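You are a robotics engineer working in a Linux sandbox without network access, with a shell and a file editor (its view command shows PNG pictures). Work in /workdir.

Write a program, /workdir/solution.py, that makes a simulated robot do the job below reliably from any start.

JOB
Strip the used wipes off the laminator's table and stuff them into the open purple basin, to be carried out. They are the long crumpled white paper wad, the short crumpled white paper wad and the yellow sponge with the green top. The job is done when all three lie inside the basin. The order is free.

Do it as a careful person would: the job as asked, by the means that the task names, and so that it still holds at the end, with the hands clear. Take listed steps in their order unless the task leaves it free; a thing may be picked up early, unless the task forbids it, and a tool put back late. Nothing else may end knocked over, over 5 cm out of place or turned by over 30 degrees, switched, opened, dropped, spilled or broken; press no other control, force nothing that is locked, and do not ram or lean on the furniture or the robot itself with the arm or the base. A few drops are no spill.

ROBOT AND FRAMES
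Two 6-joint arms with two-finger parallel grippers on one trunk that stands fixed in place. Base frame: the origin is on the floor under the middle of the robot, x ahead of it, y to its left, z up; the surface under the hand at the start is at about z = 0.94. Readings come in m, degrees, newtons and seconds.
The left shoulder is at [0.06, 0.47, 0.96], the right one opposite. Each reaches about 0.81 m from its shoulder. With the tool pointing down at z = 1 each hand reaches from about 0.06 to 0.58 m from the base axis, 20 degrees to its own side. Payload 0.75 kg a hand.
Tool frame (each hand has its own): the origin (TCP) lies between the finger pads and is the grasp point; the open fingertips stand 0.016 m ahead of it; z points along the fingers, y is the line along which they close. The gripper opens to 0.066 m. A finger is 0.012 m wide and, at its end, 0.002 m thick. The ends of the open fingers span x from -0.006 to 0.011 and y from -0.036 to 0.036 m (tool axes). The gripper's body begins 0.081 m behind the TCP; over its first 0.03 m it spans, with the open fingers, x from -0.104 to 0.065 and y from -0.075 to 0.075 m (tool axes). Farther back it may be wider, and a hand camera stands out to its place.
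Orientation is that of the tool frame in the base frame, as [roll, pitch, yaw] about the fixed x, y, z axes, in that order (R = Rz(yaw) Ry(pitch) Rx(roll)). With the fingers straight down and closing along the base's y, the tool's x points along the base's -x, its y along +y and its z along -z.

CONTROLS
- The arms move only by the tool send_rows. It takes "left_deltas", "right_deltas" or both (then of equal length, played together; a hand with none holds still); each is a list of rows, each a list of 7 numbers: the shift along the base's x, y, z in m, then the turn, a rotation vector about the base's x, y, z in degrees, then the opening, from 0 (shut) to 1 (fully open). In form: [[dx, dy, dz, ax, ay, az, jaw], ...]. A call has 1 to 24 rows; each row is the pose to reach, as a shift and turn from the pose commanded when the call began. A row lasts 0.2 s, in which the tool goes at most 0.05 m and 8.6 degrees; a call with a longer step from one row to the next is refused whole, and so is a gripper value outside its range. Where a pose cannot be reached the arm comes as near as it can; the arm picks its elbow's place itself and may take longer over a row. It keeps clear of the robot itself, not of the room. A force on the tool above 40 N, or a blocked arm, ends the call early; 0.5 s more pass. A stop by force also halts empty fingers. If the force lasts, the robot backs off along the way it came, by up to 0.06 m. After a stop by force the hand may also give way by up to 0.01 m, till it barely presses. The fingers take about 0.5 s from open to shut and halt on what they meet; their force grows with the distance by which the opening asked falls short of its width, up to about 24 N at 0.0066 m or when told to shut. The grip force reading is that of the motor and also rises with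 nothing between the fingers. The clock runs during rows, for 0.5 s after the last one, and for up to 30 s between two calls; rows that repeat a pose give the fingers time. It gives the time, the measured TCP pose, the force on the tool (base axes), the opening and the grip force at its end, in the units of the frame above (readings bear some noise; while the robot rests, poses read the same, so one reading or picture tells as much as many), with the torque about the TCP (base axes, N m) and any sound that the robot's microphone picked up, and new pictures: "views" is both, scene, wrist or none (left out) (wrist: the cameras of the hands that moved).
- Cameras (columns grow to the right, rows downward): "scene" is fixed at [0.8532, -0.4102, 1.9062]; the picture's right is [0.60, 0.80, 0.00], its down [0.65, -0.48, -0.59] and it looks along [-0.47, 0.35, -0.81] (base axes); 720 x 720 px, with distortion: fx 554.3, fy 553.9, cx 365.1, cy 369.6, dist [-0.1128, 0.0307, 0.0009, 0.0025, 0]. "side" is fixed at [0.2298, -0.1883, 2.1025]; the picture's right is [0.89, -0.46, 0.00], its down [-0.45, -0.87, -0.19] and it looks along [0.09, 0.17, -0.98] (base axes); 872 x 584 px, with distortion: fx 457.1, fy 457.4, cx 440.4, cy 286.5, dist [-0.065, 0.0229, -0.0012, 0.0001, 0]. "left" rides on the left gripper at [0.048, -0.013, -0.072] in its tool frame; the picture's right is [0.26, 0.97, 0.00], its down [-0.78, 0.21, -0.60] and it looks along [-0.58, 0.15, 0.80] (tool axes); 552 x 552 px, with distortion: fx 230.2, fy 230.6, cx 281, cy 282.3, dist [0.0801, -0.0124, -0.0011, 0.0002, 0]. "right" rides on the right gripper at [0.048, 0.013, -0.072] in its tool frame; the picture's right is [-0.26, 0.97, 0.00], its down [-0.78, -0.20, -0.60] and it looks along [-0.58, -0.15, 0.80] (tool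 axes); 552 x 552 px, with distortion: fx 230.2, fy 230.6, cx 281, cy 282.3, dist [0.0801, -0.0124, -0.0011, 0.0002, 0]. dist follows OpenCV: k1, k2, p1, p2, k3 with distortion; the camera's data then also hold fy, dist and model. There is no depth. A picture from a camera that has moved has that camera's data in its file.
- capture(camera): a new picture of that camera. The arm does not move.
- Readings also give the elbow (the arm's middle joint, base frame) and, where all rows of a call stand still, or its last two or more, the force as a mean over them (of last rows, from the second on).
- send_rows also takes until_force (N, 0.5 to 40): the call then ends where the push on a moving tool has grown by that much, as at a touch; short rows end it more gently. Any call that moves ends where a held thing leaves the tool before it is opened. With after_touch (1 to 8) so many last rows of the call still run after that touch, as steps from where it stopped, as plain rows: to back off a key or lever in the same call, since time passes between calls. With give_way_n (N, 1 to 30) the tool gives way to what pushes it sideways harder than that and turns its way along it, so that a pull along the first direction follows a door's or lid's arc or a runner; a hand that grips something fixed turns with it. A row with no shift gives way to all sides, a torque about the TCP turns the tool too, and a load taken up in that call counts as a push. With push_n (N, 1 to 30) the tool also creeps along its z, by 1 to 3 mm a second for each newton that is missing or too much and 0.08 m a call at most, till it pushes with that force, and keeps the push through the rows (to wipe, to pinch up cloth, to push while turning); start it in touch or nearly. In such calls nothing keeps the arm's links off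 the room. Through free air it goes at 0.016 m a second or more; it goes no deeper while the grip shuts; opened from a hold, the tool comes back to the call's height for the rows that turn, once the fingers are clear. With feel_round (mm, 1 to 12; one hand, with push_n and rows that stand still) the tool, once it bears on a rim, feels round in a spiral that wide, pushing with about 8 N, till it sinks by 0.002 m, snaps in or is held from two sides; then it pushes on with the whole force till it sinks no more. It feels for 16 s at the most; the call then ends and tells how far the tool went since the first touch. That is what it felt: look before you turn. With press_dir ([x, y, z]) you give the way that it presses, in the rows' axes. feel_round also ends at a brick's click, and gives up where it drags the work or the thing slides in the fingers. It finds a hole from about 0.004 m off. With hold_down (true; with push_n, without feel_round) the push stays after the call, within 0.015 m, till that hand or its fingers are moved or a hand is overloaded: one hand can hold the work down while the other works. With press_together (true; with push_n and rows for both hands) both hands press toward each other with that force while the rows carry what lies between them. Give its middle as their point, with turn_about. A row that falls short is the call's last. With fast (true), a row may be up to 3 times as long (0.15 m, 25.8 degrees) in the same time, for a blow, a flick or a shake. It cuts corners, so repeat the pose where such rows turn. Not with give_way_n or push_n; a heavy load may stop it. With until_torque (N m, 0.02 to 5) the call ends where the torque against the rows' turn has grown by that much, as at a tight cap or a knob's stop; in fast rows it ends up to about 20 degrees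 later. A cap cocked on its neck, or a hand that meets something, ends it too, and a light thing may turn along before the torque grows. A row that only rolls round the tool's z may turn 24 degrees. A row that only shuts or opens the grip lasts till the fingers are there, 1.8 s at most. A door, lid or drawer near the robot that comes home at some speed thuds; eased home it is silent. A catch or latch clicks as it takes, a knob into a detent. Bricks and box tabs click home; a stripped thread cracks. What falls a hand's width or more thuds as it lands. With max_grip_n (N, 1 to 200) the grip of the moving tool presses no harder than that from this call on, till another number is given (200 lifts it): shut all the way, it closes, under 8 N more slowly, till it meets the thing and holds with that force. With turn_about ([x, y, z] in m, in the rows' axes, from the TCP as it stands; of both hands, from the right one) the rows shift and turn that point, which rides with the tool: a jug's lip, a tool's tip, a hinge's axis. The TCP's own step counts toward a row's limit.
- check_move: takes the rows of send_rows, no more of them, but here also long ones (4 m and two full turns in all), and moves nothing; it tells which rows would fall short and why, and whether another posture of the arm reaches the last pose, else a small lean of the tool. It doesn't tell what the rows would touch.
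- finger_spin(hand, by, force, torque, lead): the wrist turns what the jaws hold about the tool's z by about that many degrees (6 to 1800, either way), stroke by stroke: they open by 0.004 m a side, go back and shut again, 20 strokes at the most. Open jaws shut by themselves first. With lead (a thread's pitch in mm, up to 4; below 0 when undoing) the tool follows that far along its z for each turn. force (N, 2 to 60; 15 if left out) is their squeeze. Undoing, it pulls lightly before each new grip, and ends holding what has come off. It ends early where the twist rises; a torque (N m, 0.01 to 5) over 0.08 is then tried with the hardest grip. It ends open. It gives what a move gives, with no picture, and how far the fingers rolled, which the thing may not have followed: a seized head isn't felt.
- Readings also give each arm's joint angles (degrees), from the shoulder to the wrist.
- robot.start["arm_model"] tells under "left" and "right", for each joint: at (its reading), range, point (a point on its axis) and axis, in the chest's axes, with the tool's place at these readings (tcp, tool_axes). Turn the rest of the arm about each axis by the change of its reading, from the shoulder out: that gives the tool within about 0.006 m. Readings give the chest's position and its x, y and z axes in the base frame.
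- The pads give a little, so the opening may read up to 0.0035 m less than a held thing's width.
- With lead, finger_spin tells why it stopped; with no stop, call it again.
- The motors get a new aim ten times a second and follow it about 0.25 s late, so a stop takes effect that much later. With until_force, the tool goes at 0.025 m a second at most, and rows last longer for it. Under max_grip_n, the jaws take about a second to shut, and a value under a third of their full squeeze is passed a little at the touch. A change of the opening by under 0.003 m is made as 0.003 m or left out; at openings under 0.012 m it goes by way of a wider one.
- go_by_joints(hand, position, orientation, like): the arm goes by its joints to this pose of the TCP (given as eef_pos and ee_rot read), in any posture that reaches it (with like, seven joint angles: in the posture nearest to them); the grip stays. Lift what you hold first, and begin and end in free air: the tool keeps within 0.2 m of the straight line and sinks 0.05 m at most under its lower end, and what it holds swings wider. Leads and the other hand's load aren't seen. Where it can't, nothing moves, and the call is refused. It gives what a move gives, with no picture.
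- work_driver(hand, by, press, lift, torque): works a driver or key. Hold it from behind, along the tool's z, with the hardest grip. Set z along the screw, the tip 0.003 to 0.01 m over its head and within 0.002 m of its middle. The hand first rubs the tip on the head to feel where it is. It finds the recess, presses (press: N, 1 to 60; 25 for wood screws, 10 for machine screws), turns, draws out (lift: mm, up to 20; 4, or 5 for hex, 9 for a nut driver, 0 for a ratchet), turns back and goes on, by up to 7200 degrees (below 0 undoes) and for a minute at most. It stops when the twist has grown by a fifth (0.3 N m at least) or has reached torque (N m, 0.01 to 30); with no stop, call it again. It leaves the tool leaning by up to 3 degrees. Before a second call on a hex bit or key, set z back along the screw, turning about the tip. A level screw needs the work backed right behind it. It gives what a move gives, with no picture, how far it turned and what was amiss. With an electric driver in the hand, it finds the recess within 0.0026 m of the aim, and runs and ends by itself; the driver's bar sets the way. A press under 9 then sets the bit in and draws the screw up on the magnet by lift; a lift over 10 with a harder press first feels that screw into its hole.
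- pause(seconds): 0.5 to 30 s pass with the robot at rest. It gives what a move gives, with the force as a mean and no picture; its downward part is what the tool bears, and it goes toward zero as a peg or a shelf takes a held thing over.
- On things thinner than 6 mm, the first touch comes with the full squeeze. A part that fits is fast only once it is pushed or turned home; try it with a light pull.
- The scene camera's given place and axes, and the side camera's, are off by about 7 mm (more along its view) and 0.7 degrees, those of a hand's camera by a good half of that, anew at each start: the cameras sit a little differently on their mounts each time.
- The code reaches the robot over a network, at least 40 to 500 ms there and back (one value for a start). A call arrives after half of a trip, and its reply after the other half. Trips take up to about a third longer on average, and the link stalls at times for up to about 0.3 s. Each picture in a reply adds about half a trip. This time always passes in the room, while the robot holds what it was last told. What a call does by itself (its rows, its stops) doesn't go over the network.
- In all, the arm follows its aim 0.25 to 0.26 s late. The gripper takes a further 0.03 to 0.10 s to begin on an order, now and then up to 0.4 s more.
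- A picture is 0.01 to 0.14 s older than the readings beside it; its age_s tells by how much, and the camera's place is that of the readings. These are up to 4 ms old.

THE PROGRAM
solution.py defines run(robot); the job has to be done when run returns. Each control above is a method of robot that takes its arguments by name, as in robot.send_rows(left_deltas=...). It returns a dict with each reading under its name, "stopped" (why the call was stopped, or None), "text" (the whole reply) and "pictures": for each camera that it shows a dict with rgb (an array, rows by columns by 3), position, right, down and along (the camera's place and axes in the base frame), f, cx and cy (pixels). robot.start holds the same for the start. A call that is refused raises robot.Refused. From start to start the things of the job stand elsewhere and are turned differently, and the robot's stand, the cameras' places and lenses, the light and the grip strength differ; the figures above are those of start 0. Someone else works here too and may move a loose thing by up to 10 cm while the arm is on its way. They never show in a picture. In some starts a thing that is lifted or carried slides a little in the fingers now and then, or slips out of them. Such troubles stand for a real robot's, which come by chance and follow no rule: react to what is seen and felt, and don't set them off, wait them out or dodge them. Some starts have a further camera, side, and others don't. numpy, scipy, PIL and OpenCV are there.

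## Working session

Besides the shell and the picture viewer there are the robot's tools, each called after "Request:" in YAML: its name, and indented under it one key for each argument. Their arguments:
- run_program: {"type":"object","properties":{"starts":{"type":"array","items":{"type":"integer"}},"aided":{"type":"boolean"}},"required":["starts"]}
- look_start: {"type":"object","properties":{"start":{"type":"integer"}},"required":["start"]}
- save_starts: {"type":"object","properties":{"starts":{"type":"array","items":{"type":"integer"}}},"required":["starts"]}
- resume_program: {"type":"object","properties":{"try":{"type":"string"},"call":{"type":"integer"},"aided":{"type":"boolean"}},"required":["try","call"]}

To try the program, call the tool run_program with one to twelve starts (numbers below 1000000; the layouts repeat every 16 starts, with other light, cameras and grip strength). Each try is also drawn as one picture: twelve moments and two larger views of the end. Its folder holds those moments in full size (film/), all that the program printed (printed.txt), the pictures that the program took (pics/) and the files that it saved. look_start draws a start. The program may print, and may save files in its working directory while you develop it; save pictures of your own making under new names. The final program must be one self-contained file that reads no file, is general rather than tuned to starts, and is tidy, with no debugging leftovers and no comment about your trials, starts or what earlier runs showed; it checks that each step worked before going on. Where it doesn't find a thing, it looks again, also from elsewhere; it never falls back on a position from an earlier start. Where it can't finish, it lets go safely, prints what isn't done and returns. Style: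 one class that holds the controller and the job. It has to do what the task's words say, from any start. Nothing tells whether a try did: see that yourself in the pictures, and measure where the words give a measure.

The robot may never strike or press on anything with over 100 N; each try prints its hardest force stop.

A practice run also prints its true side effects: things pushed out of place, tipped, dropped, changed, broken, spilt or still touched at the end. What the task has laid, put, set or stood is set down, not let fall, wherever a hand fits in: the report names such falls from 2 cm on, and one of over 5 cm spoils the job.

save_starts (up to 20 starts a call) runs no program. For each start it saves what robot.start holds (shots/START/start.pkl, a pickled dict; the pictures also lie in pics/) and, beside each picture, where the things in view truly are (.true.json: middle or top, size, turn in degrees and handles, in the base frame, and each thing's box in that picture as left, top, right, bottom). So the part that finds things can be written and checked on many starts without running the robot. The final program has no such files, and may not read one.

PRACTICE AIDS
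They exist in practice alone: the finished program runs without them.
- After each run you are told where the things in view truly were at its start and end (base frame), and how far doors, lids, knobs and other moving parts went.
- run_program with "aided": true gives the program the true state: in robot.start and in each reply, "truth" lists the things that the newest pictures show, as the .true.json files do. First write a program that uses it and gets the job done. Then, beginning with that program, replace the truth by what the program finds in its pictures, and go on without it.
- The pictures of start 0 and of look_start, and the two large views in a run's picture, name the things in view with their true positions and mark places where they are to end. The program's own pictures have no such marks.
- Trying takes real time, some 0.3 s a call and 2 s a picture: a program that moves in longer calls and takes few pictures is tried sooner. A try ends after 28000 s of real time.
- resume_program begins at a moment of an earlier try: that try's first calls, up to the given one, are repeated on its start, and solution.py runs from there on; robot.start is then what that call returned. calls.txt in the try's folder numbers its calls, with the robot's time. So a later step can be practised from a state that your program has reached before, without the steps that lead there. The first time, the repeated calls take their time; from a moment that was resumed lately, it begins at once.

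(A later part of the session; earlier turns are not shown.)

```bash
cd /workdir && ls -la . dev && cat dev/core.py
```

```text
.:
total 40
drwxr-xr-x  7 agent agent 4096 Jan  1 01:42 .
drwxr-xr-x 22 root  root  4096 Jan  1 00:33 ..
drwxr-xr-x  2 agent agent 4096 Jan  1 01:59 dev
drwxr-xr-x  2 agent agent 4096 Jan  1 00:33 pics
drwxr-xr-x  4 agent agent 4096 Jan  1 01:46 runs
drwxr-xr-x 58 agent agent 4096 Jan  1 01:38 shots
-rw-r--r--  1 agent agent 4767 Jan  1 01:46 solution.py
drwxr-xr-x  3 agent agent 4096 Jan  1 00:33 start0
-rw-r--r--  1 agent agent 1205 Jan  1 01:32 tools_truth.py

dev:
total 44
drwxr-xr-x 2 agent agent  4096 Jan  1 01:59 .
drwxr-xr-x 7 agent agent  4096 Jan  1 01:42 ..
-rw-r--r-- 1 agent agent  1929 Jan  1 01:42 base.py
-rw-r--r-- 1 agent agent   704 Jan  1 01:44 cam.py
-rw-r--r-- 1 agent agent 23742 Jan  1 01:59 core.py
-rw-r--r-- 1 agent agent  2640 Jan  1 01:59 t_perc.py
"""Strips the used wipes off the laminator's table and lays them into the purple basin.

The fixed cameras give the rough layout. Each hand then measures its own camera and the basin,
lines up on a wipe by sight, carries it on a path planned clear of the basin and of the pile of
sheets, lowers it and looks into the basin to see that it has arrived.
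"""
from types import SimpleNamespace as Record

import cv2
import numpy as np
from scipy.optimize import least_squares
from scipy.spatial import ConvexHull
from scipy.spatial.transform import Rotation

# The room, in metres. A wipe's sizes are (length, width, height) for each way in which it can lie.
TABLE = 0.94
PILE_TOP = 1.17
FLOOR_RADIUS, MOUTH_RADIUS, RIM_RADIUS = 0.115, 0.160, 0.174
FLOOR_HEIGHT, RIM_HEIGHT = 0.004, 0.126
WIPES = {
    "long wad": Record(colour="white", sizes=[(0.223, 0.054, 0.044)], boxy=False),
    "short wad": Record(colour="white", sizes=[(0.122, 0.060, 0.042)], boxy=False),
    "sponge": Record(colour="green", sizes=[(0.090, 0.060, 0.032), (0.090, 0.032, 0.060)], boxy=True),
}

# The arms. Joints: waist, shoulder, elbow, forearm roll, wrist pitch, wrist roll.
SHOULDERS = {"left": np.array([0.06, 0.47, 0.96]), "right": np.array([0.06, -0.47, 0.96])}
UPPER_ARM, FOREARM, WRIST_TO_TCP = 0.3059, 0.300, 0.200
JOINT_LOW = np.radians([-100, -150, 27, -110, 20, -160])
JOINT_HIGH = np.radians([100, -14, 155, 110, 120, 160])
EASY_ELBOW = np.radians(42)
# How far the command has to lead each joint against friction, going down and going up in angle.
LEAD_DOWN = np.radians([-0.25, -1.4, -0.8, -0.35, -0.45, -0.25])
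LEAD_UP = np.radians([0.25, 0.3, 0.4, 0.35, 0.35, 0.25])
CHAIN_TO_TOOL = np.array([[0.0, 0.0, 1.0], [0.0, 1.0, 0.0], [-1.0, 0.0, 0.0]])
TOOL_DOWN = np.diag([-1.0, 1.0, -1.0])
GRIP_FORCE = 16
EMPTY_OPENING = 0.004

# The open hand as balls (x, y, z, radius) in the tool frame, the fingers first; then balls
# (distance from the wrist, radius) along the forearm.
FINGER_BALLS = 6
HAND_BALLS = np.array(
    [[x, side * y, z, r] for x, y, z, r in
     [(0.005, 0.035, 0.011, 0.005), (0.004, 0.039, -0.005, 0.011), (0.002, 0.046, -0.026, 0.017),
      (0.0, 0.052, -0.050, 0.024), (0.0, 0.048, -0.078, 0.030), (0.0, 0.036, -0.105, 0.030)]
     for side in (-1, 1)]
    + [[0.0, 0.0, -0.09, 0.034], [0.0, 0.0, -0.125, 0.033], [0.0, 0.0, -0.16, 0.032], [0.0, 0.0, -0.2, 0.033],
       [-0.083, 0.0, -0.107, 0.032], [0.053, 0.011, -0.081, 0.014], [0.053, -0.011, -0.081, 0.014]])
FOREARM_BALLS = np.array([[0.05, 0.034], [0.10, 0.042], [0.15, 0.034], [0.21, 0.030], [0.28, 0.038]])
# The end of the open finger on the tool's +y side.
FINGER_END = np.array([[x, y, z] for xs, ys, z in [((-0.0003, 0.0100), (0.0332, 0.0347), 0.016),
                                                   ((-0.0058, 0.0153), (0.0332, 0.0563), -0.020)]
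                       for x in xs for y in ys])


class Setback(Exception):
    """A step did not work; the job takes a fresh look and goes on."""


def turn(axis, angle):
    """Rotation matrices about a coordinate axis."""
    angle = np.asarray(angle, float)
    a, b = (axis + 1) % 3, (axis + 2) % 3
    matrix = np.zeros(angle.shape + (3, 3))
    matrix[..., axis, axis] = 1
    matrix[..., a, a] = matrix[..., b, b] = np.cos(angle)
    matrix[..., b, a] = np.sin(angle)
    matrix[..., a, b] = -matrix[..., b, a]
    return matrix


def attitude(heading, pitch=0.0, roll=0.0):
    """Tool axes with the fingers down, leant toward the heading by pitch and sideways by roll."""
    return turn(2, heading) @ turn(1, -np.asarray(pitch)) @ turn(0, roll) @ TOOL_DOWN


def forward(hand, joints):
    """TCP, tool axes and elbow for joint angles."""
    q = np.moveaxis(joints, -1, 0)
    frame = turn(2, q[0]) @ turn(1, q[1])
    elbow = SHOULDERS[hand] + UPPER_ARM * frame[..., 0]
    frame = frame @ turn(1, q[2])
    wrist = elbow + FOREARM * frame[..., 0]
    axes = frame @ turn(0, q[3]) @ turn(1, q[4]) @ turn(0, q[5]) @ CHAIN_TO_TOOL
    return wrist + WRIST_TO_TCP * axes[..., 2], axes, elbow


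def inverse(hand, tcp, axes):
    """Elbow-up joint angles for a tool pose; out of reach, the elbow's angle comes out negative."""
    x, y, z = np.moveaxis(tcp - WRIST_TO_TCP * axes[..., 2] - SHOULDERS[hand], -1, 0)
    cosine = (x * x + y * y + z * z - UPPER_ARM ** 2 - FOREARM ** 2) / (2 * UPPER_ARM * FOREARM)
    elbow = np.arccos(np.clip(cosine, -1, 1))
    waist = np.arctan2(y, x)
    shoulder = -np.arctan2(z, np.hypot(x, y)) - np.arctan2(FOREARM * np.sin(elbow), UPPER_ARM + FOREARM * np.cos(elbow))
    m = np.swapaxes(turn(2, waist) @ turn(1, shoulder + elbow), -1, -2) @ axes @ CHAIN_TO_TOOL.T
    return np.stack([waist, shoulder, elbow - np.maximum(cosine - 1, 0), np.arctan2(m[..., 1, 0], -m[..., 2, 0]),
                     np.arccos(np.clip(m[..., 0, 0], -1, 1)), np.arctan2(m[..., 0, 1], m[..., 0, 2])], -1)


def strain(joints):
    """Cost of postures near the joints' ends. A stretched arm reads its own friction as a high force."""
    beyond = np.maximum(JOINT_LOW - joints, 0) + np.maximum(joints - JOINT_HIGH, 0)
    return 200 * beyond.sum(-1) + 25 * np.maximum(EASY_ELBOW - joints[..., 2], 0) ** 2


def body(hand, joints, load=None):
    """Centres and radii of the balls that cover the hand, the forearm and, last, what the hand holds."""
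    tcp, axes, elbow = forward(hand, joints)
    wrist = tcp - WRIST_TO_TCP * axes[..., 2]
    load = np.zeros((0, 4)) if load is None else load
    in_hand, in_load = (tcp[..., None, :] + b[:, :3] @ np.swapaxes(axes, -1, -2) for b in (HAND_BALLS, load))
    in_arm = wrist[..., None, :] + (elbow - wrist)[..., None, :] * FOREARM_BALLS[:, :1] / FOREARM
    return np.concatenate([in_hand, in_arm, in_load], -2), np.r_[HAND_BALLS[:, 3], FOREARM_BALLS[:, 1], load[:, 3]]


def wipe_balls(wipe):
    """Balls (x, y, z, radius) that fill a wipe where it lies."""
    length, width, height = wipe.size
    radius = min(width, height) / 2
    along = np.linspace(-1, 1, int(length / 0.028) + 1) * (length / 2 - 0.7 * radius)
    spots = np.array([[a, side * (width / 2 - radius), side * max(height - width, 0) / 2]
                      for a in along for side in ((-1, 1) if wipe.boxy else (0,))])
    return np.c_[wipe.centre + spots @ turn(2, wipe.yaw).T, np.full(len(spots), radius)]


def wipe_hull(size, boxy):
    """Points on a wipe's surface about its middle: a box with round corners, or a plump spindle."""
    half = np.array(size) / 2
    angles = np.linspace(0, 2 * np.pi, 16, endpoint=False) + np.pi / 16
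    ring = np.c_[np.cos(angles), np.sin(angles)]
    if boxy:
        outline = np.sign(ring) * (half[:2] - 0.007) + 0.007 * ring
        return np.array([[x, y, z] for x, y in outline for z in (-half[2], half[2])])
    along = np.sin(np.linspace(-np.pi / 2, np.pi / 2, 13))
    return np.array([[a, *(point * (1 - abs(a) ** 2.4) ** 0.5)] for a in along for point in ring]) * half


def project(view, points):
    """Pixels of base-frame points; points behind the lens land far outside the picture."""
    local = (points - view.lens) @ view.axes
    x, y = np.moveaxis(local[..., :2] / np.maximum(local[..., 2:], 1e-3), -1, 0)
    k1, k2, p1, p2, k3 = view.dist
    r2 = np.minimum(x * x + y * y, 3.0)
    gain = 1 + r2 * (k1 + r2 * (k2 + r2 * k3))
    bent = np.stack([x * gain, y * gain], -1)
    bent += (r2 < 3.0)[..., None] * np.stack([2 * p1 * x * y + p2 * (r2 + 2 * x * x),
                                              2 * p2 * x * y + p1 * (r2 + 2 * y * y)], -1)
    return np.where(local[..., 2:] > 0, bent * view.matrix.diagonal()[:2] + view.matrix[:2, 2], -1e4)


def rays(view, pixels):
    """Base-frame directions through pixels."""
    flat = cv2.undistortPoints(np.asarray(pixels, float).reshape(-1, 1, 2), view.matrix, view.dist)[:, 0]
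    return np.c_[flat, np.ones(len(flat))] @ view.axes.T


def sample(view, image, points, hidden):
    """An image's values at base-frame points, NaN where they can't be seen."""
    u, v = np.moveaxis(np.rint(project(view, points)).astype(int), -1, 0)
    rows, columns = np.clip(v, 0, image.shape[0] - 1), np.clip(u, 0, image.shape[1] - 1)
    return np.where((rows == v) & (columns == u) & ~hidden[rows, columns], image[rows, columns], np.nan)


def silhouette(view, points):
    """The pixels that the convex hull of base-frame points covers."""
    mask = np.zeros(view.hidden.shape, np.uint8)
    cv2.fillConvexPoly(mask, cv2.convexHull(np.clip(project(view, points), -2e4, 2e4).astype(np.int32)), 1)
    return mask > 0


def disc(radius):
    return cv2.getStructuringElement(cv2.MORPH_ELLIPSE, (2 * int(radius) + 1,) * 2)


def grow(mask, radius):
    return cv2.dilate(mask.astype(np.uint8), disc(radius)) > 0


def edge_pixels(mask, hidden):
    """Points on a mask's outer edge, without those at hidden parts or at the picture's border."""
    doubled = cv2.resize(mask.astype(np.uint8), None, fx=2, fy=2, interpolation=cv2.INTER_NEAREST)
    contours = cv2.findContours(doubled, cv2.RETR_EXTERNAL, cv2.CHAIN_APPROX_NONE)[0]
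    points = np.concatenate([np.zeros((0, 2), int)] + [contour[::4, 0] for contour in contours])
    blocked = hidden.copy()
    blocked[[0, -1]] = blocked[:, [0, -1]] = True
    return points[~grow(blocked, 3)[points[:, 1] // 2, points[:, 0] // 2]] / 2 - 0.25


def outline_error(directions, points):
    """How far rays from the origin pass outside the convex hull of points, in metres."""
    middle = points.mean(0)
    distance = np.linalg.norm(middle)
    across = np.linalg.svd(middle[None])[2][1:].T * distance
    sides = ConvexHull(points @ across / (points @ middle)[:, None]).equations
    flat = directions @ across / np.maximum(directions @ middle, 1e-6)[:, None]
    return (flat @ sides[:, :2].T + sides[:, 2]).max(1) * distance


def fit(errors, spread, noise):
    """Robust fit of offsets expected within about the spread; gives them and the share of errors that fit."""
    spread = np.asarray(spread, float)
    found = np.zeros(len(spread))
    for scale in (4 * noise, noise):
        def residuals(units):
            error = errors(units * spread) / scale
            return np.r_[np.sign(error) * np.sqrt(np.log1p(error ** 2) * 60 / len(error)), units]
        found = least_squares(residuals, found, max_nfev=25, ftol=1e-4).x
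    return found * spread, np.mean(np.abs(errors(found * spread)) < 2.5 * noise)


def grid(xs, ys, z):
    return np.stack(np.broadcast_arrays(xs[:, None], ys[None, :], z), -1)


def contrast_map(plan, size, yaw, cell):
    """For each cell of a plan view: how well a wipe that lay there at this yaw would stand out all round."""
    half = np.array(size[:2]) / 2
    inner = [np.array([[a + da, b] for da in (-0.13, 0.13) for b in (-0.3, 0.3)]) * half for a in (-0.55, 0, 0.55)]
    outer = [np.c_[np.cos(angles), np.sin(angles)] * (half + 0.028)
             for angles in np.radians(np.arange(0, 360, 45)[:, None] + [-14, 0, 14])]
    margin = int((half[0] + 0.03) / cell) + 1
    padded = np.pad(plan, margin, constant_values=np.nan)

    def level(points):
        steps = np.rint(points @ turn(2, yaw)[:2, :2].T / cell).astype(int) + margin
        return np.mean([padded[i:i + plan.shape[0], j:j + plan.shape[1]] for i, j in steps], 0)

    inside, around = np.array([level(p) for p in inner]), np.array([level(p) for p in outer])
    seen = (np.isfinite(inside).sum(0) >= 2) & (np.isfinite(around).sum(0) >= 5)
    wipe = np.where(seen, np.fmin.reduce(inside), 0)
    around = np.sort(np.nan_to_num(around, nan=-9), 0)
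    ground = (2 * around[-3] + around[-1]) / 3
    return np.where(seen, (wipe - ground) * (0.4 + 0.2 * np.isfinite(inside).sum(0)), 0), (wipe + around[-4]) / 2


class WipeClearer:
    def __init__(self, robot):
        self.robot = robot
        self.reply = robot.start
        self.random = np.random.default_rng(0)
        self.arms = {hand: Record(home=self.joints(hand), lead=np.zeros(6), jaw=1.0, load=None, lens_shift=None)
                     for hand in SHOULDERS}
        self.fixed_shift = {name: np.zeros(3) for name in robot.start["pictures"] if name not in SHOULDERS}
        self.basin = None
        self.pile = None
        self.filling = np.zeros((0, 4))
        self.wipes = {}
        self.stowed = set()

    # Readings and pictures

    def pose(self, hand):
        axes = Rotation.from_euler("xyz", self.reply[hand + "_ee_rot"], degrees=True).as_matrix()
        return np.array(self.reply[hand + "_eef_pos"], float), axes

    def joints(self, hand):
        return inverse(hand, *self.pose(hand))

    def capture(self, name):
        return self.view(name, self.robot.capture(camera=name)["pictures"][name])

    def view(self, name, picture):
        """A picture with its camera, its colour measures and the parts of it that the robot hides."""
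        red, green, blue = np.moveaxis(np.log(cv2.GaussianBlur(picture["rgb"].astype(np.float32), (0, 0), 0.9) + 6), -1, 0)
        low, high = np.minimum(np.minimum(red, green), blue), np.maximum(np.maximum(red, green), blue)
        view = Record(
            name=name, lens=np.array(picture["position"], float),
            axes=np.array([picture["right"], picture["down"], picture["along"]], float).T,
            matrix=np.array([[picture["f"], 0, picture["cx"]], [0, picture.get("fy", picture["f"]), picture["cy"]], [0, 0, 1]]),
            dist=np.array(picture.get("dist", np.zeros(5)), float), red=red,
            colours={"white": low - np.maximum(high - low - 0.15, 0), "green": np.maximum(2 * green - red - blue, 0.1)},
            purple=np.minimum(red - 0.15, blue) - green > 0.18, hidden=np.zeros(red.shape, bool))
        if name in SHOULDERS:
            view.tcp, view.tool = self.pose(name)
            shift = self.arms[name].lens_shift
            view.lens += 0 if shift is None else view.tool @ shift
            finger = np.r_[FINGER_END, [[x, y, -0.06] for x in (-0.03, 0.022) for y in (0.0332, 0.08)]]
            for side in (-1, 1):
                view.hidden |= silhouette(view, view.tcp + finger * [1, side, 1] @ view.tool.T)
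            view.hidden = grow(view.hidden, 16 if shift is None else 4)
        else:
            view.lens += self.fixed_shift[name]
        mask = np.zeros(red.shape, np.uint8)
        for hand in set(SHOULDERS) - {name}:
            centres, radii = body(hand, self.joints(hand), self.arms[hand].load)
            upper_arm = np.linspace(SHOULDERS[hand], forward(hand, self.joints(hand))[2], 8)
            for centre, radius in zip(np.r_[centres, upper_arm], np.r_[radii, np.full(8, 0.03)]):
                depth = (centre - view.lens) @ view.axes[:, 2]
                if depth > 0.1:
                    pixel = tuple(int(value) for value in project(view, centre))
                    cv2.circle(mask, pixel, int((radius + 0.015) * picture["f"] / depth), 1, -1)
        view.hidden |= mask > 0
        return view

    # Finding things

    def measure_lens(self, view):
        """Where a hand's camera really sits on its mount, from the fingertips seen against the basin."""
        edges = edge_pixels(view.purple, np.zeros_like(view.hidden))
        lens = (view.lens - view.tcp) @ view.tool
        fingers = []
        for side in (-1, 1):
            tip = project(view, view.tcp + view.tool @ [0.005, side * 0.033, 0.016])
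            near = edges[np.linalg.norm(edges - tip, axis=1) < 45]
            if len(near) < 25:
                return None
            fingers.append((rays(view, near) @ view.tool, FINGER_END * [1, side, 1] - lens))
        shift, share = fit(lambda v: np.concatenate([outline_error(d, points - v) for d, points in fingers]),
                           [0.005, 0.005, 0.005], 0.0005)
        return shift if share > 0.55 else None

    def see_basin(self, view):
        """The middle of the basin's foot as one picture shows it, and how much of the rim bears that out."""
        count, labels, stats, middles = cv2.connectedComponentsWithStats(view.purple.astype(np.uint8))
        if count < 2 or stats[1:, 4].max() < 1500:
            return None
        mask = np.isin(labels, 1 + np.flatnonzero(stats[1:, 4] > 0.08 * stats[1:, 4].max()))
        hull = np.zeros(mask.shape, np.uint8)
        cv2.fillConvexPoly(hull, cv2.convexHull(cv2.findNonZero(mask.astype(np.uint8))), 1)
        edges = edge_pixels(mask, view.hidden | (cv2.erode(hull, disc(8)) > 0))
        if len(edges) < 40:
            return None
        directions = rays(view, edges)
        angles = np.linspace(0, 2 * np.pi, 60, endpoint=False)
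        shape = np.array([[r * np.cos(a), r * np.sin(a), z] for a in angles
                          for r, z in ((RIM_RADIUS, RIM_HEIGHT), (FLOOR_RADIUS + 0.004, 0))])
        on_hand = view.name in SHOULDERS
        if on_hand and self.basin is not None:
            guess, pivot = np.r_[self.basin[:2], TABLE], view.tcp
        else:
            ray = rays(view, np.argwhere(hull).mean(0)[::-1])[0]
            guess = view.lens + ray * (TABLE + 0.8 * RIM_HEIGHT - view.lens[2]) / ray[2]
            guess[2], pivot = TABLE, view.tcp if on_hand else view.lens

        def errors(v):
            lean = Rotation.from_rotvec([v[3], v[4], 0]).as_matrix()
            return outline_error(directions @ lean.T, shape + guess + v[:3] - pivot - lean @ (view.lens - pivot))

        offsets, share = fit(errors, [0.1, 0.1, 0.008, 0.06, 0.06] if on_hand else [0.1, 0.1, 0.002, 1e-4, 1e-4], 0.002)
        span = np.linalg.norm(np.ptp(edges, axis=0)) and np.count_nonzero(hull) ** 0.5
        return Record(foot=guess + offsets[:3], lean=offsets[3:], weight=share * min(len(edges) / span, 1.5))

    def covered(self, view):
        """Pixels in which the table can't be seen: behind the robot, or behind or in the basin."""
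        basin = np.zeros(view.hidden.shape, np.uint8)
        count, labels, stats, _ = cv2.connectedComponentsWithStats(view.purple.astype(np.uint8))
        parts = np.isin(labels, 1 + np.flatnonzero(stats[1:, 4] > 400))
        if parts.any():
            cv2.fillConvexPoly(basin, cv2.convexHull(cv2.findNonZero(parts.astype(np.uint8))), 1)
        return view.hidden | (basin > 0)

    def spot(self, view, name, near=None):
        """Places on the table where a picture shows something like the named wipe, the clearest first."""
        kind, cell, hidden = WIPES[name], 0.005, self.covered(view)
        if near is None:
            xs, ys = np.arange(0.1, 0.98, cell), np.arange(-0.85, 0.8, cell)
        else:
            xs, ys = (np.arange(-0.28, 0.28, cell) + value for value in near[:2])
        found = []
        for size in kind.sizes:
            cells = grid(xs, ys, TABLE + size[2] / 2)
            plan = sample(view, cv2.GaussianBlur(view.colours[kind.colour], (0, 0), 1.0), cells, hidden).astype(np.float32)
            allowed = np.any([np.linalg.norm(cells - s, axis=-1) < 0.78 for s in SHOULDERS.values()], 0) & (cells[..., 0] > 0.24)
            if near is not None:
                allowed &= np.linalg.norm(cells[..., :2] - near[:2], axis=-1) < 0.15
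            if self.pile is not None:
                allowed &= (cells[..., 1] < self.pile[1]) | (cells[..., 0] < self.pile[0])
            yaws = np.radians(np.arange(0, 180, 10))
            scores, levels = (np.array(maps) for maps in zip(*[contrast_map(plan, size, yaw, cell) for yaw in yaws]))
            scores = np.array([cv2.blur(score.astype(np.float32), (3, 3)) for score in scores]) * allowed
            for _ in range(3):
                k, i, j = np.unravel_index(scores.argmax(), scores.shape)
                if scores[k, i, j] < 0.2:
                    break
                rough = Record(name=name, boxy=kind.boxy, size=size, centre=cells[i, j], yaw=yaws[k],
                               contrast=scores[k, i, j], level=levels[k, i, j])
                found.append(self.trace(view, rough, hidden))
                scores[:, np.linalg.norm(cells - cells[i, j], axis=-1) < size[0] / 2 + 0.02] = 0
        return sorted((wipe for wipe in found if wipe is not None), key=lambda wipe: -wipe.score)

    def trace(self, view, wipe, hidden):
        """Fits a wipe's shape to its outline in a picture, starting from where it is thought to lie."""
        shape = wipe_hull(wipe.size, wipe.boxy)
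        points = wipe.centre + shape @ turn(2, wipe.yaw).T
        pixels_per_m = view.matrix[0, 0] / np.linalg.norm(wipe.centre - view.lens)
        mask = (view.colours[WIPES[wipe.name].colour] > wipe.level) & ~hidden
        mask = cv2.morphologyEx(mask.astype(np.uint8), cv2.MORPH_CLOSE, disc(0.0015 * pixels_per_m))
        mask = cv2.morphologyEx(mask, cv2.MORPH_OPEN, disc(max(0.002 * pixels_per_m, 1)))
        region = silhouette(view, wipe.centre + shape * (1 + 0.05 / np.array(wipe.size)) @ turn(2, wipe.yaw).T)
        labels = cv2.connectedComponents(mask * region)[1]
        overlap = np.bincount(labels[silhouette(view, points)], minlength=2)[1:]
        edges = edge_pixels(labels == 1 + overlap.argmax(), hidden)
        if overlap.max() < 20 or len(edges) < 15:
            return None
        directions = rays(view, edges[::len(edges) // 200 + 1])
        on_hand = view.name in SHOULDERS
        pivot = view.tcp if on_hand else view.lens

        def errors(v):
            lean = Rotation.from_rotvec([v[4], v[5], 0]).as_matrix()
            placed = wipe.centre + v[:3] + shape @ turn(2, wipe.yaw + v[3]).T
            return outline_error(directions @ lean.T, placed - pivot - lean @ (view.lens - pivot))

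        sharp = on_hand and wipe.boxy
        offsets, share = fit(errors, [0.03, 0.03, 0.008 if sharp else 1e-4, 0.4] + [0.05 if sharp else 1e-4] * 2,
                             0.0012 if sharp else 0.003)
        if share < 0.5:
            return None
        return Record(**{**vars(wipe), "centre": wipe.centre + offsets[:3], "yaw": wipe.yaw + offsets[3],
                         "score": wipe.contrast * share ** 2, "share": share, "lean": offsets[4:]})

    def see_wipes(self, view, names, near=None):
        """What one picture shows of the named wipes. A part of one wad doesn't count as the other."""
        colours = {WIPES[name].colour for name in names}
        found = [wipe for name, kind in WIPES.items() if kind.colour in colours and name not in self.stowed
                 for wipe in self.spot(view, name, near)]
        kept = []
        for wipe in sorted(found, key=lambda wipe: -wipe.score):
            if all(np.linalg.norm(wipe_balls(other)[:, :2] - wipe.centre[:2], axis=1).min() > 0.03 for other in kept):
                kept.append(wipe)
        return [wipe for wipe in kept if wipe.name in names]

    def see_pile(self, views):
        """The corner (x, y) of the pile of sheets before the left arm: where no view sees through to the dark mat."""
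        xs, ys = np.arange(0.3, 0.86, 0.01), np.arange(0.28, 0.8, 0.01)
        columns = np.stack([grid(xs, ys, z) for z in np.linspace(TABLE + 0.015, PILE_TOP - 0.025, 12)])
        free, solid = np.zeros(columns.shape[1:3], bool), 0
        for view in views:
            hidden = self.covered(view)
            mat = sample(view, view.red, grid(xs[15:], np.arange(0.1, 0.42, 0.01), TABLE), hidden)
            if np.isfinite(mat).sum() > 50:
                above = sample(view, cv2.GaussianBlur(view.red, (0, 0), 1.5), columns, hidden) - np.nanpercentile(mat, 40)
                free |= (above < 0.35).any(0)
                solid = solid + (above >= 0.35).sum(0)
        count, labels, stats, _ = cv2.connectedComponentsWithStats((~free & (solid >= 3)).astype(np.uint8), connectivity=4)
        if count < 2 or stats[1:, 4].max() < 30:
            return None
        pile = labels == 1 + stats[1:, 4].argmax()
        return np.percentile(ys[pile.argmax(1)[pile.any(1)]], 25)


def run(robot):
    WipeClearer(robot).work()
```

```bash
cd /workdir && cat solution.py && cat dev/base.py && cat dev/t_perc.py && cat tools_truth.py && ls runs runs/005_start0 runs/005_start0/pics
```

```text
import numpy as np, pickle, cv2, os
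from scipy.spatial.transform import Rotation as Rot
def Rof(rpy): return Rot.from_euler('xyz',rpy,degrees=True).as_matrix()
def tool(yaw,pitch=0,roll=0):
    # yaw: heading of tool -x; pitch: fingers lean toward heading
    return (Rot.from_euler('z',yaw,degrees=True)*Rot.from_euler('y',-pitch,degrees=True)*Rot.from_euler('x',roll,degrees=True)).as_matrix()@np.diag([-1.,1,-1])
class X:
    def __init__(s,robot):
        s.r=robot; s.last=robot.start; s.log=[]; s.jaw={'left':1,'right':1}
        s.cmd={h:s.pose(h) for h in s.jaw}
    def pose(s,h): return np.array(s.last[h+'_eef_pos']),Rof(s.last[h+'_ee_rot'])
    def go(s,h,p,R,jaw=None,step=0.03,views=None,tag='',meas=False,hold=0,**k):
        if jaw is not None: s.jaw[h]=jaw
        p0,R0=s.pose(h) if meas else s.cmd[h]
        d=np.array(p)-p0; w=Rot.from_matrix(R@R0.T).as_rotvec(degrees=True)
        n=int(max(1,np.ceil(np.linalg.norm(d)/step),np.ceil(np.linalg.norm(w)/8)))
        rows=[list(map(float,[*(d*i/n),*(w*i/n),s.jaw[h]])) for i in range(1,n+1)]
        rows+=[rows[-1]]*hold
        if views: k['views']=views
        s.last=s.r.send_rows(**{h+'_deltas':rows},**k)
        s.cmd[h]=(s.cmd[h][0]+d,Rot.from_rotvec(w,degrees=True).as_matrix()@s.cmd[h][1])
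        s.rep(h,tag)
        return s.last
    def rep(s,h,tag):
        p,R=s.pose(h); L=s.last
        print(tag,h,'t',L['clock'],'p',p,'off mm',np.round((p-s.cmd[h][0])*1000,1),'rot',np.round(Rot.from_matrix(R@s.cmd[h][1].T).as_rotvec(degrees=True),1),'F',L[h+'_wrist_force'],'o',L[h+'_opening'],L[h+'_grip_force'],L['stopped'])
        s.log.append((tag,h,s.cmd[h],L))
    def cap(s,c,tag=''):
        L=s.r.capture(camera=c); s.log.append((tag,c,None,L)); return L
    def save(s): pickle.dump(s.log,open('log.pkl','wb'))
    def things(s,name): return [t for t in s.r.start['truth'] if t['name']==name] if isinstance(s.r.start['truth'],list) else None
def run(robot):
    x=X(robot)
    def tr(tag):
        L=x.cap('side',tag)
        for t in L['truth']:
            if t['name'] in('crumpled paper wad','sponge','purple plastic basin'): print('    ',t['name'][:8],t['centre'],t.get('yaw'),t.get('tilt'),t.get('foot_top_z'),t.get('top_z'))
    def settle(h,p,R,**k):
        x.go(h,p,R,meas=True,tag='  a'); return x.go(h,p,R,meas=True,**k)
    h='left'
    x.go(h,[0.33,0.30,1.15],tool(-40),tag='via')
    x.go(h,[0.44,0.05,1.14],tool(-45,35),tag='calib',views='wrist')
    x.go(h,[0.33,0.28,1.15],tool(-60),tag='via')
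    c=np.array([0.311,0.269,0.961]); R=tool(-84)
    for z in (0.13,0.08,0.05): settle(h,c+[0,0,z],R,views='wrist',tag='short')
    x.go(h,c+[0,0,0.008],R,meas=True,step=0.008,views='wrist',tag='short at'); tr('at')
    x.go(h,x.cmd[h][0],x.cmd[h][1],jaw=0,hold=3,tag='shut',views='wrist'); tr('shut')
    x.go(h,c+[0,0,0.18],R,meas=True,tag='lift'); tr('lift')
    x.go(h,[0.44,0.04,1.14],tool(-45,35),meas=True,tag='over',views='wrist')
    settle(h,[0.50,-0.0,1.06],tool(-45,35),tag='in',views='both'); tr('in')
    x.go(h,x.cmd[h][0],x.cmd[h][1],jaw=1,hold=3,tag='open'); tr('open')
    x.go(h,[0.42,0.06,1.15],tool(-45,35),meas=True,tag='out',views='wrist')
    x.go(h,[0.45,0.28,1.15],tool(0,15),meas=True,tag='via',views='wrist')
    c=np.array([0.598,0.314,0.962]); R=tool(23,20); zt=R[:,2]
    for z in (0.12,0.08,0.05): settle(h,c-zt*z,R,views='wrist',tag='long')
    x.go(h,c+[0,0,0.01],R,meas=True,step=0.008,views='wrist',tag='long at'); tr('at')
    x.go(h,x.cmd[h][0],x.cmd[h][1],jaw=0,hold=3,tag='shut',views='wrist'); tr('shut')
    x.go(h,c+[-0.08,0,0.19],tool(10,25),meas=True,tag='lift'); tr('lift')
    x.go(h,[0.44,0.04,1.16],tool(-45,38),meas=True,tag='over',views='wrist')
    x.go(h,[0.46,-0.01,1.09],tool(-45,35),meas=True,tag='in',views='wrist')
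    settle(h,[0.47,-0.045,1.03],tool(-45,35),tag='in',views='both'); tr('in')
    x.go(h,x.cmd[h][0],x.cmd[h][1],jaw=1,hold=3,tag='open'); tr('open')
    x.go(h,[0.42,0.06,1.15],tool(-45,35),meas=True,tag='out',views='wrist')
    x.go(h,[0.33,0.35,1.16],tool(-20),meas=True,tag='via')
    h='right'
    c=np.array([0.436,-0.417,0.956]); R=tool(85,15)
    c=c+[-0.003,0,0]
    for z in (0.10,0.05): settle(h,c+[0,0,z],R,views='wrist',tag='sponge')
    x.go(h,c+[0,0,0.012],R,meas=True,step=0.008,views='wrist',tag='sponge at'); tr('at')
    x.go(h,x.cmd[h][0],x.cmd[h][1],jaw=0,hold=3,tag='shut',views='wrist'); tr('shut')
    x.go(h,c+[0,0,0.18],R,meas=True,tag='lift'); tr('lift')
    x.go(h,[0.45,-0.11,1.13],tool(45,35),meas=True,tag='over',views='wrist')
    settle(h,[0.47,-0.08,1.04],tool(45,30),tag='in',views='both'); tr('in')
    x.go(h,x.cmd[h][0],x.cmd[h][1],jaw=1,hold=3,tag='open'); tr('open')
    x.go(h,[0.42,-0.14,1.15],tool(45,30),meas=True,tag='out',views='both')
    x.save()
import numpy as np, pickle, cv2, os
from scipy.spatial.transform import Rotation as Rot
def Rof(rpy): return Rot.from_euler('xyz',rpy,degrees=True).as_matrix()
def tool(yaw,pitch=0,roll=0):
    # yaw: heading of tool -x; pitch: fingers lean toward heading
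    return (Rot.from_euler('z',yaw,degrees=True)*Rot.from_euler('y',-pitch,degrees=True)*Rot.from_euler('x',roll,degrees=True)).as_matrix()@np.diag([-1.,1,-1])
class X:
    def __init__(s,robot):
        s.r=robot; s.last=robot.start; s.log=[]; s.jaw={'left':1,'right':1}
        s.cmd={h:s.pose(h) for h in s.jaw}
    def pose(s,h): return np.array(s.last[h+'_eef_pos']),Rof(s.last[h+'_ee_rot'])
    def go(s,h,p,R,jaw=None,step=0.03,views=None,tag='',meas=False,hold=0,**k):
        if jaw is not None: s.jaw[h]=jaw
        p0,R0=s.pose(h) if meas else s.cmd[h]
        d=np.array(p)-p0; w=Rot.from_matrix(R@R0.T).as_rotvec(degrees=True)
        n=int(max(1,np.ceil(np.linalg.norm(d)/step),np.ceil(np.linalg.norm(w)/8)))
        rows=[list(map(float,[*(d*i/n),*(w*i/n),s.jaw[h]])) for i in range(1,n+1)]
        rows+=[rows[-1]]*hold
        if views: k['views']=views
        s.last=s.r.send_rows(**{h+'_deltas':rows},**k)
        s.cmd[h]=(s.cmd[h][0]+d,Rot.from_rotvec(w,degrees=True).as_matrix()@s.cmd[h][1])
        s.rep(h,tag)
        return s.last
    def rep(s,h,tag):
        p,R=s.pose(h); L=s.last
        print(tag,h,'t',L['clock'],'p',p,'off mm',np.round((p-s.cmd[h][0])*1000,1),'rot',np.round(Rot.from_matrix(R@s.cmd[h][1].T).as_rotvec(degrees=True),1),'F',L[h+'_wrist_force'],'o',L[h+'_opening'],L[h+'_grip_force'],L['stopped'])
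        s.log.append((tag,h,s.cmd[h],L))
    def cap(s,c,tag=''):
        L=s.r.capture(camera=c); s.log.append((tag,c,None,L)); return L
    def save(s): pickle.dump(s.log,open('log.pkl','wb'))
    def things(s,name): return [t for t in s.r.start['truth'] if t['name']==name] if isinstance(s.r.start['truth'],list) else None
import pickle,sys,glob,time; sys.path.insert(0,'dev'); sys.path.insert(0,'.')
from core import *
from tools_truth import truth
from multiprocessing import Pool
np.set_printoptions(precision=3,suppress=True,linewidth=200)
ids=sorted(int(p.split('/')[1]) for p in glob.glob('shots/*'))
def true_things(i):
    o={}
    for t in truth(i%16):
        if t['name']=='sponge':
            c=np.array(t['corners']); a=c[1]-c[0]; b=c[2]-c[1]
            if np.linalg.norm(a)<np.linalg.norm(b): a=b
            o['sponge']=(np.array(t['centre']),np.arctan2(a[1],a[0]))
        if t['name']=='crumpled paper wad': o['long wad' if t['size'][0]>.2 else 'short wad']=(np.array(t['centre']),np.radians(t['yaw']))
        if t['name']=='purple plastic basin': o['basin']=np.array(t['centre'])
        if t['name']=='paper slip': o['pile']=np.array(t['centre'][:2])-[0.359,0.588]+[0.412,0.455]
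    return o
def one(i):
    cv2.setNumThreads(1)
    s=pickle.load(open(f'shots/{i}/start.pkl','rb')); T=true_things(i); out=[]
    for cn in('scene','side'):
        w=WipeClearer(Record(start=s)); t0=time.process_time()
        v=w.view(cn,s['pictures'][cn]); b=w.see_basin(v); w.basin=b.foot
        p=w.see_pile([v]); r=dict(i=i,cam=cn,basin=np.r_[(b.foot-T['basin'])[:2],b.weight],pile=np.nan if p is None else np.ravel(p)[-1]-T['pile'][1])
        if p is not None: w.pile=np.array([T['pile'][0]-.05,np.ravel(p)[-1]])
        F=w.see_wipes(v,list(WIPES)); r['t']=time.process_time()-t0
        for n in WIPES:
            good=[f for f in F if f.name==n and np.linalg.norm(f.centre[:2]-T[n][0][:2])<.06]; bad=[f for f in F if f.name==n and np.linalg.norm(f.centre[:2]-T[n][0][:2])>=.06]
            r[n]=np.r_[(good[0].centre-T[n][0])[:2],np.degrees((good[0].yaw-T[n][1]+np.pi/2)%np.pi-np.pi/2),good[0].score,good[0].share,good[0].size[1]] if good else None
            r[n+'bad']=[(f.centre[:2].round(2).tolist(),round(float(f.score),2)) for f in bad]
        out.append(r)
    return out
if __name__=='__main__':
    R=sum(Pool(2).map(one,ids),[])
    print('time',np.mean([r['t'] for r in R]))
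    print('basin',*np.percentile([r['basin'] for r in R],[0,16,50,84,100],axis=0).T)
    print('pile',np.nanpercentile([r['pile'] for r in R],[0,5,16,50,84,95,100]),[(r['i'],r['cam'],round(r['pile'],3)) for r in R if not -.05<r['pile']<.02])
    for n in WIPES:
        print(n,*np.percentile([r[n] for r in R if r[n] is not None],[0,5,50,95,100],axis=0).T,sep='\n   ')
        print('  missed',[(r['i'],r['cam']) for r in R if r[n] is None]); B=[(r['i'],r['cam'],*b) for r in R for b in r[n+'bad']]; print('  false',len(B),sorted(B,key=lambda b:-b[3])[:8])
import pickle,json,glob
import numpy as np
def truth(i):
    out={}
    things=[]
    for f in sorted(glob.glob(f'shots/{i}/pics/*.true.json')):
        for t in json.load(open(f))['things']:
            key=(t['name'],tuple(t['centre']))
            out[key]=t
    return list(out.values())
if __name__=='__main__':
  for i in range(16):
    s=pickle.load(open(f'shots/{i}/start.pkl','rb'))
    print('---',i,list(s['pictures']),s['left_eef_pos'],s['right_eef_pos'],s['chest position'], s['pictures']['scene']['position'], s['pictures']['scene']['rgb'].shape, s['pictures']['scene']['f'])
    for t in truth(i):
        if t['name'] in('crumpled paper wad','purple plastic basin','stack of printed sheets'):
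            print('  ',t['name'],t['centre'],t['size'],t['yaw'],t['foot_top_z'])
        elif t['name']=='sponge':
            c=np.array(t['corners']); a=c[1]-c[0]; b=c[2]-c[1]
            if np.linalg.norm(a)<np.linalg.norm(b): a,b=b,a
            print('  ',t['name'],t['centre'],round(np.linalg.norm(a[:2]),3),round(np.linalg.norm(b[:2]),3),round(np.degrees(np.arctan2(a[1],a[0]))),t['top_z'])
        elif 'sheet' not in t['name'] and 'moves' not in t: print('      ',t['name'],t['centre'])
runs:
004_start0
005_start0

runs/005_start0:
calls.txt
film
film.png
log.pkl
pics
printed.txt
solution.py

runs/005_start0/pics:
000_left.json
000_left.png
000_right.json
000_right.png
000_scene.json
000_scene.png
000_side.json
000_side.png
002_left.json
002_left.png
006_left.json
006_left.png
008_left.json
008_left.png
011_left.json
011_left.png
012_left.json
012_left.png
013_side.json
013_side.png
014_left.json
014_left.png
015_side.json
015_side.png
018_side.json
018_side.png
019_left.json
019_left.png
021_left.json
021_left.png
021_scene.json
021_scene.png
022_side.json
022_side.png
024_side.json
024_side.png
025_left.json
025_left.png
026_left.json
026_left.png
029_left.json
029_left.png
031_left.json
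031_left.png
034_left.json
034_left.png
035_left.json
035_left.png
036_side.json
036_side.png
037_left.json
037_left.png
038_side.json
038_side.png
041_side.json
041_side.png
042_left.json
042_left.png
043_left.json
043_left.png
046_left.json
046_left.png
046_scene.json
046_scene.png
047_side.json
047_side.png
049_side.json
049_side.png
050_left.json
050_left.png
054_right.json
054_right.png
056_right.json
056_right.png
058_right.json
058_right.png
059_side.json
059_side.png
060_right.json
060_right.png
061_side.json
061_side.png
064_side.json
064_side.png
065_right.json
065_right.png
067_right.json
067_right.png
067_scene.json
067_scene.png
068_side.json
068_side.png
070_side.json
070_side.png
071_right.json
071_right.png
071_scene.json
071_scene.png
```

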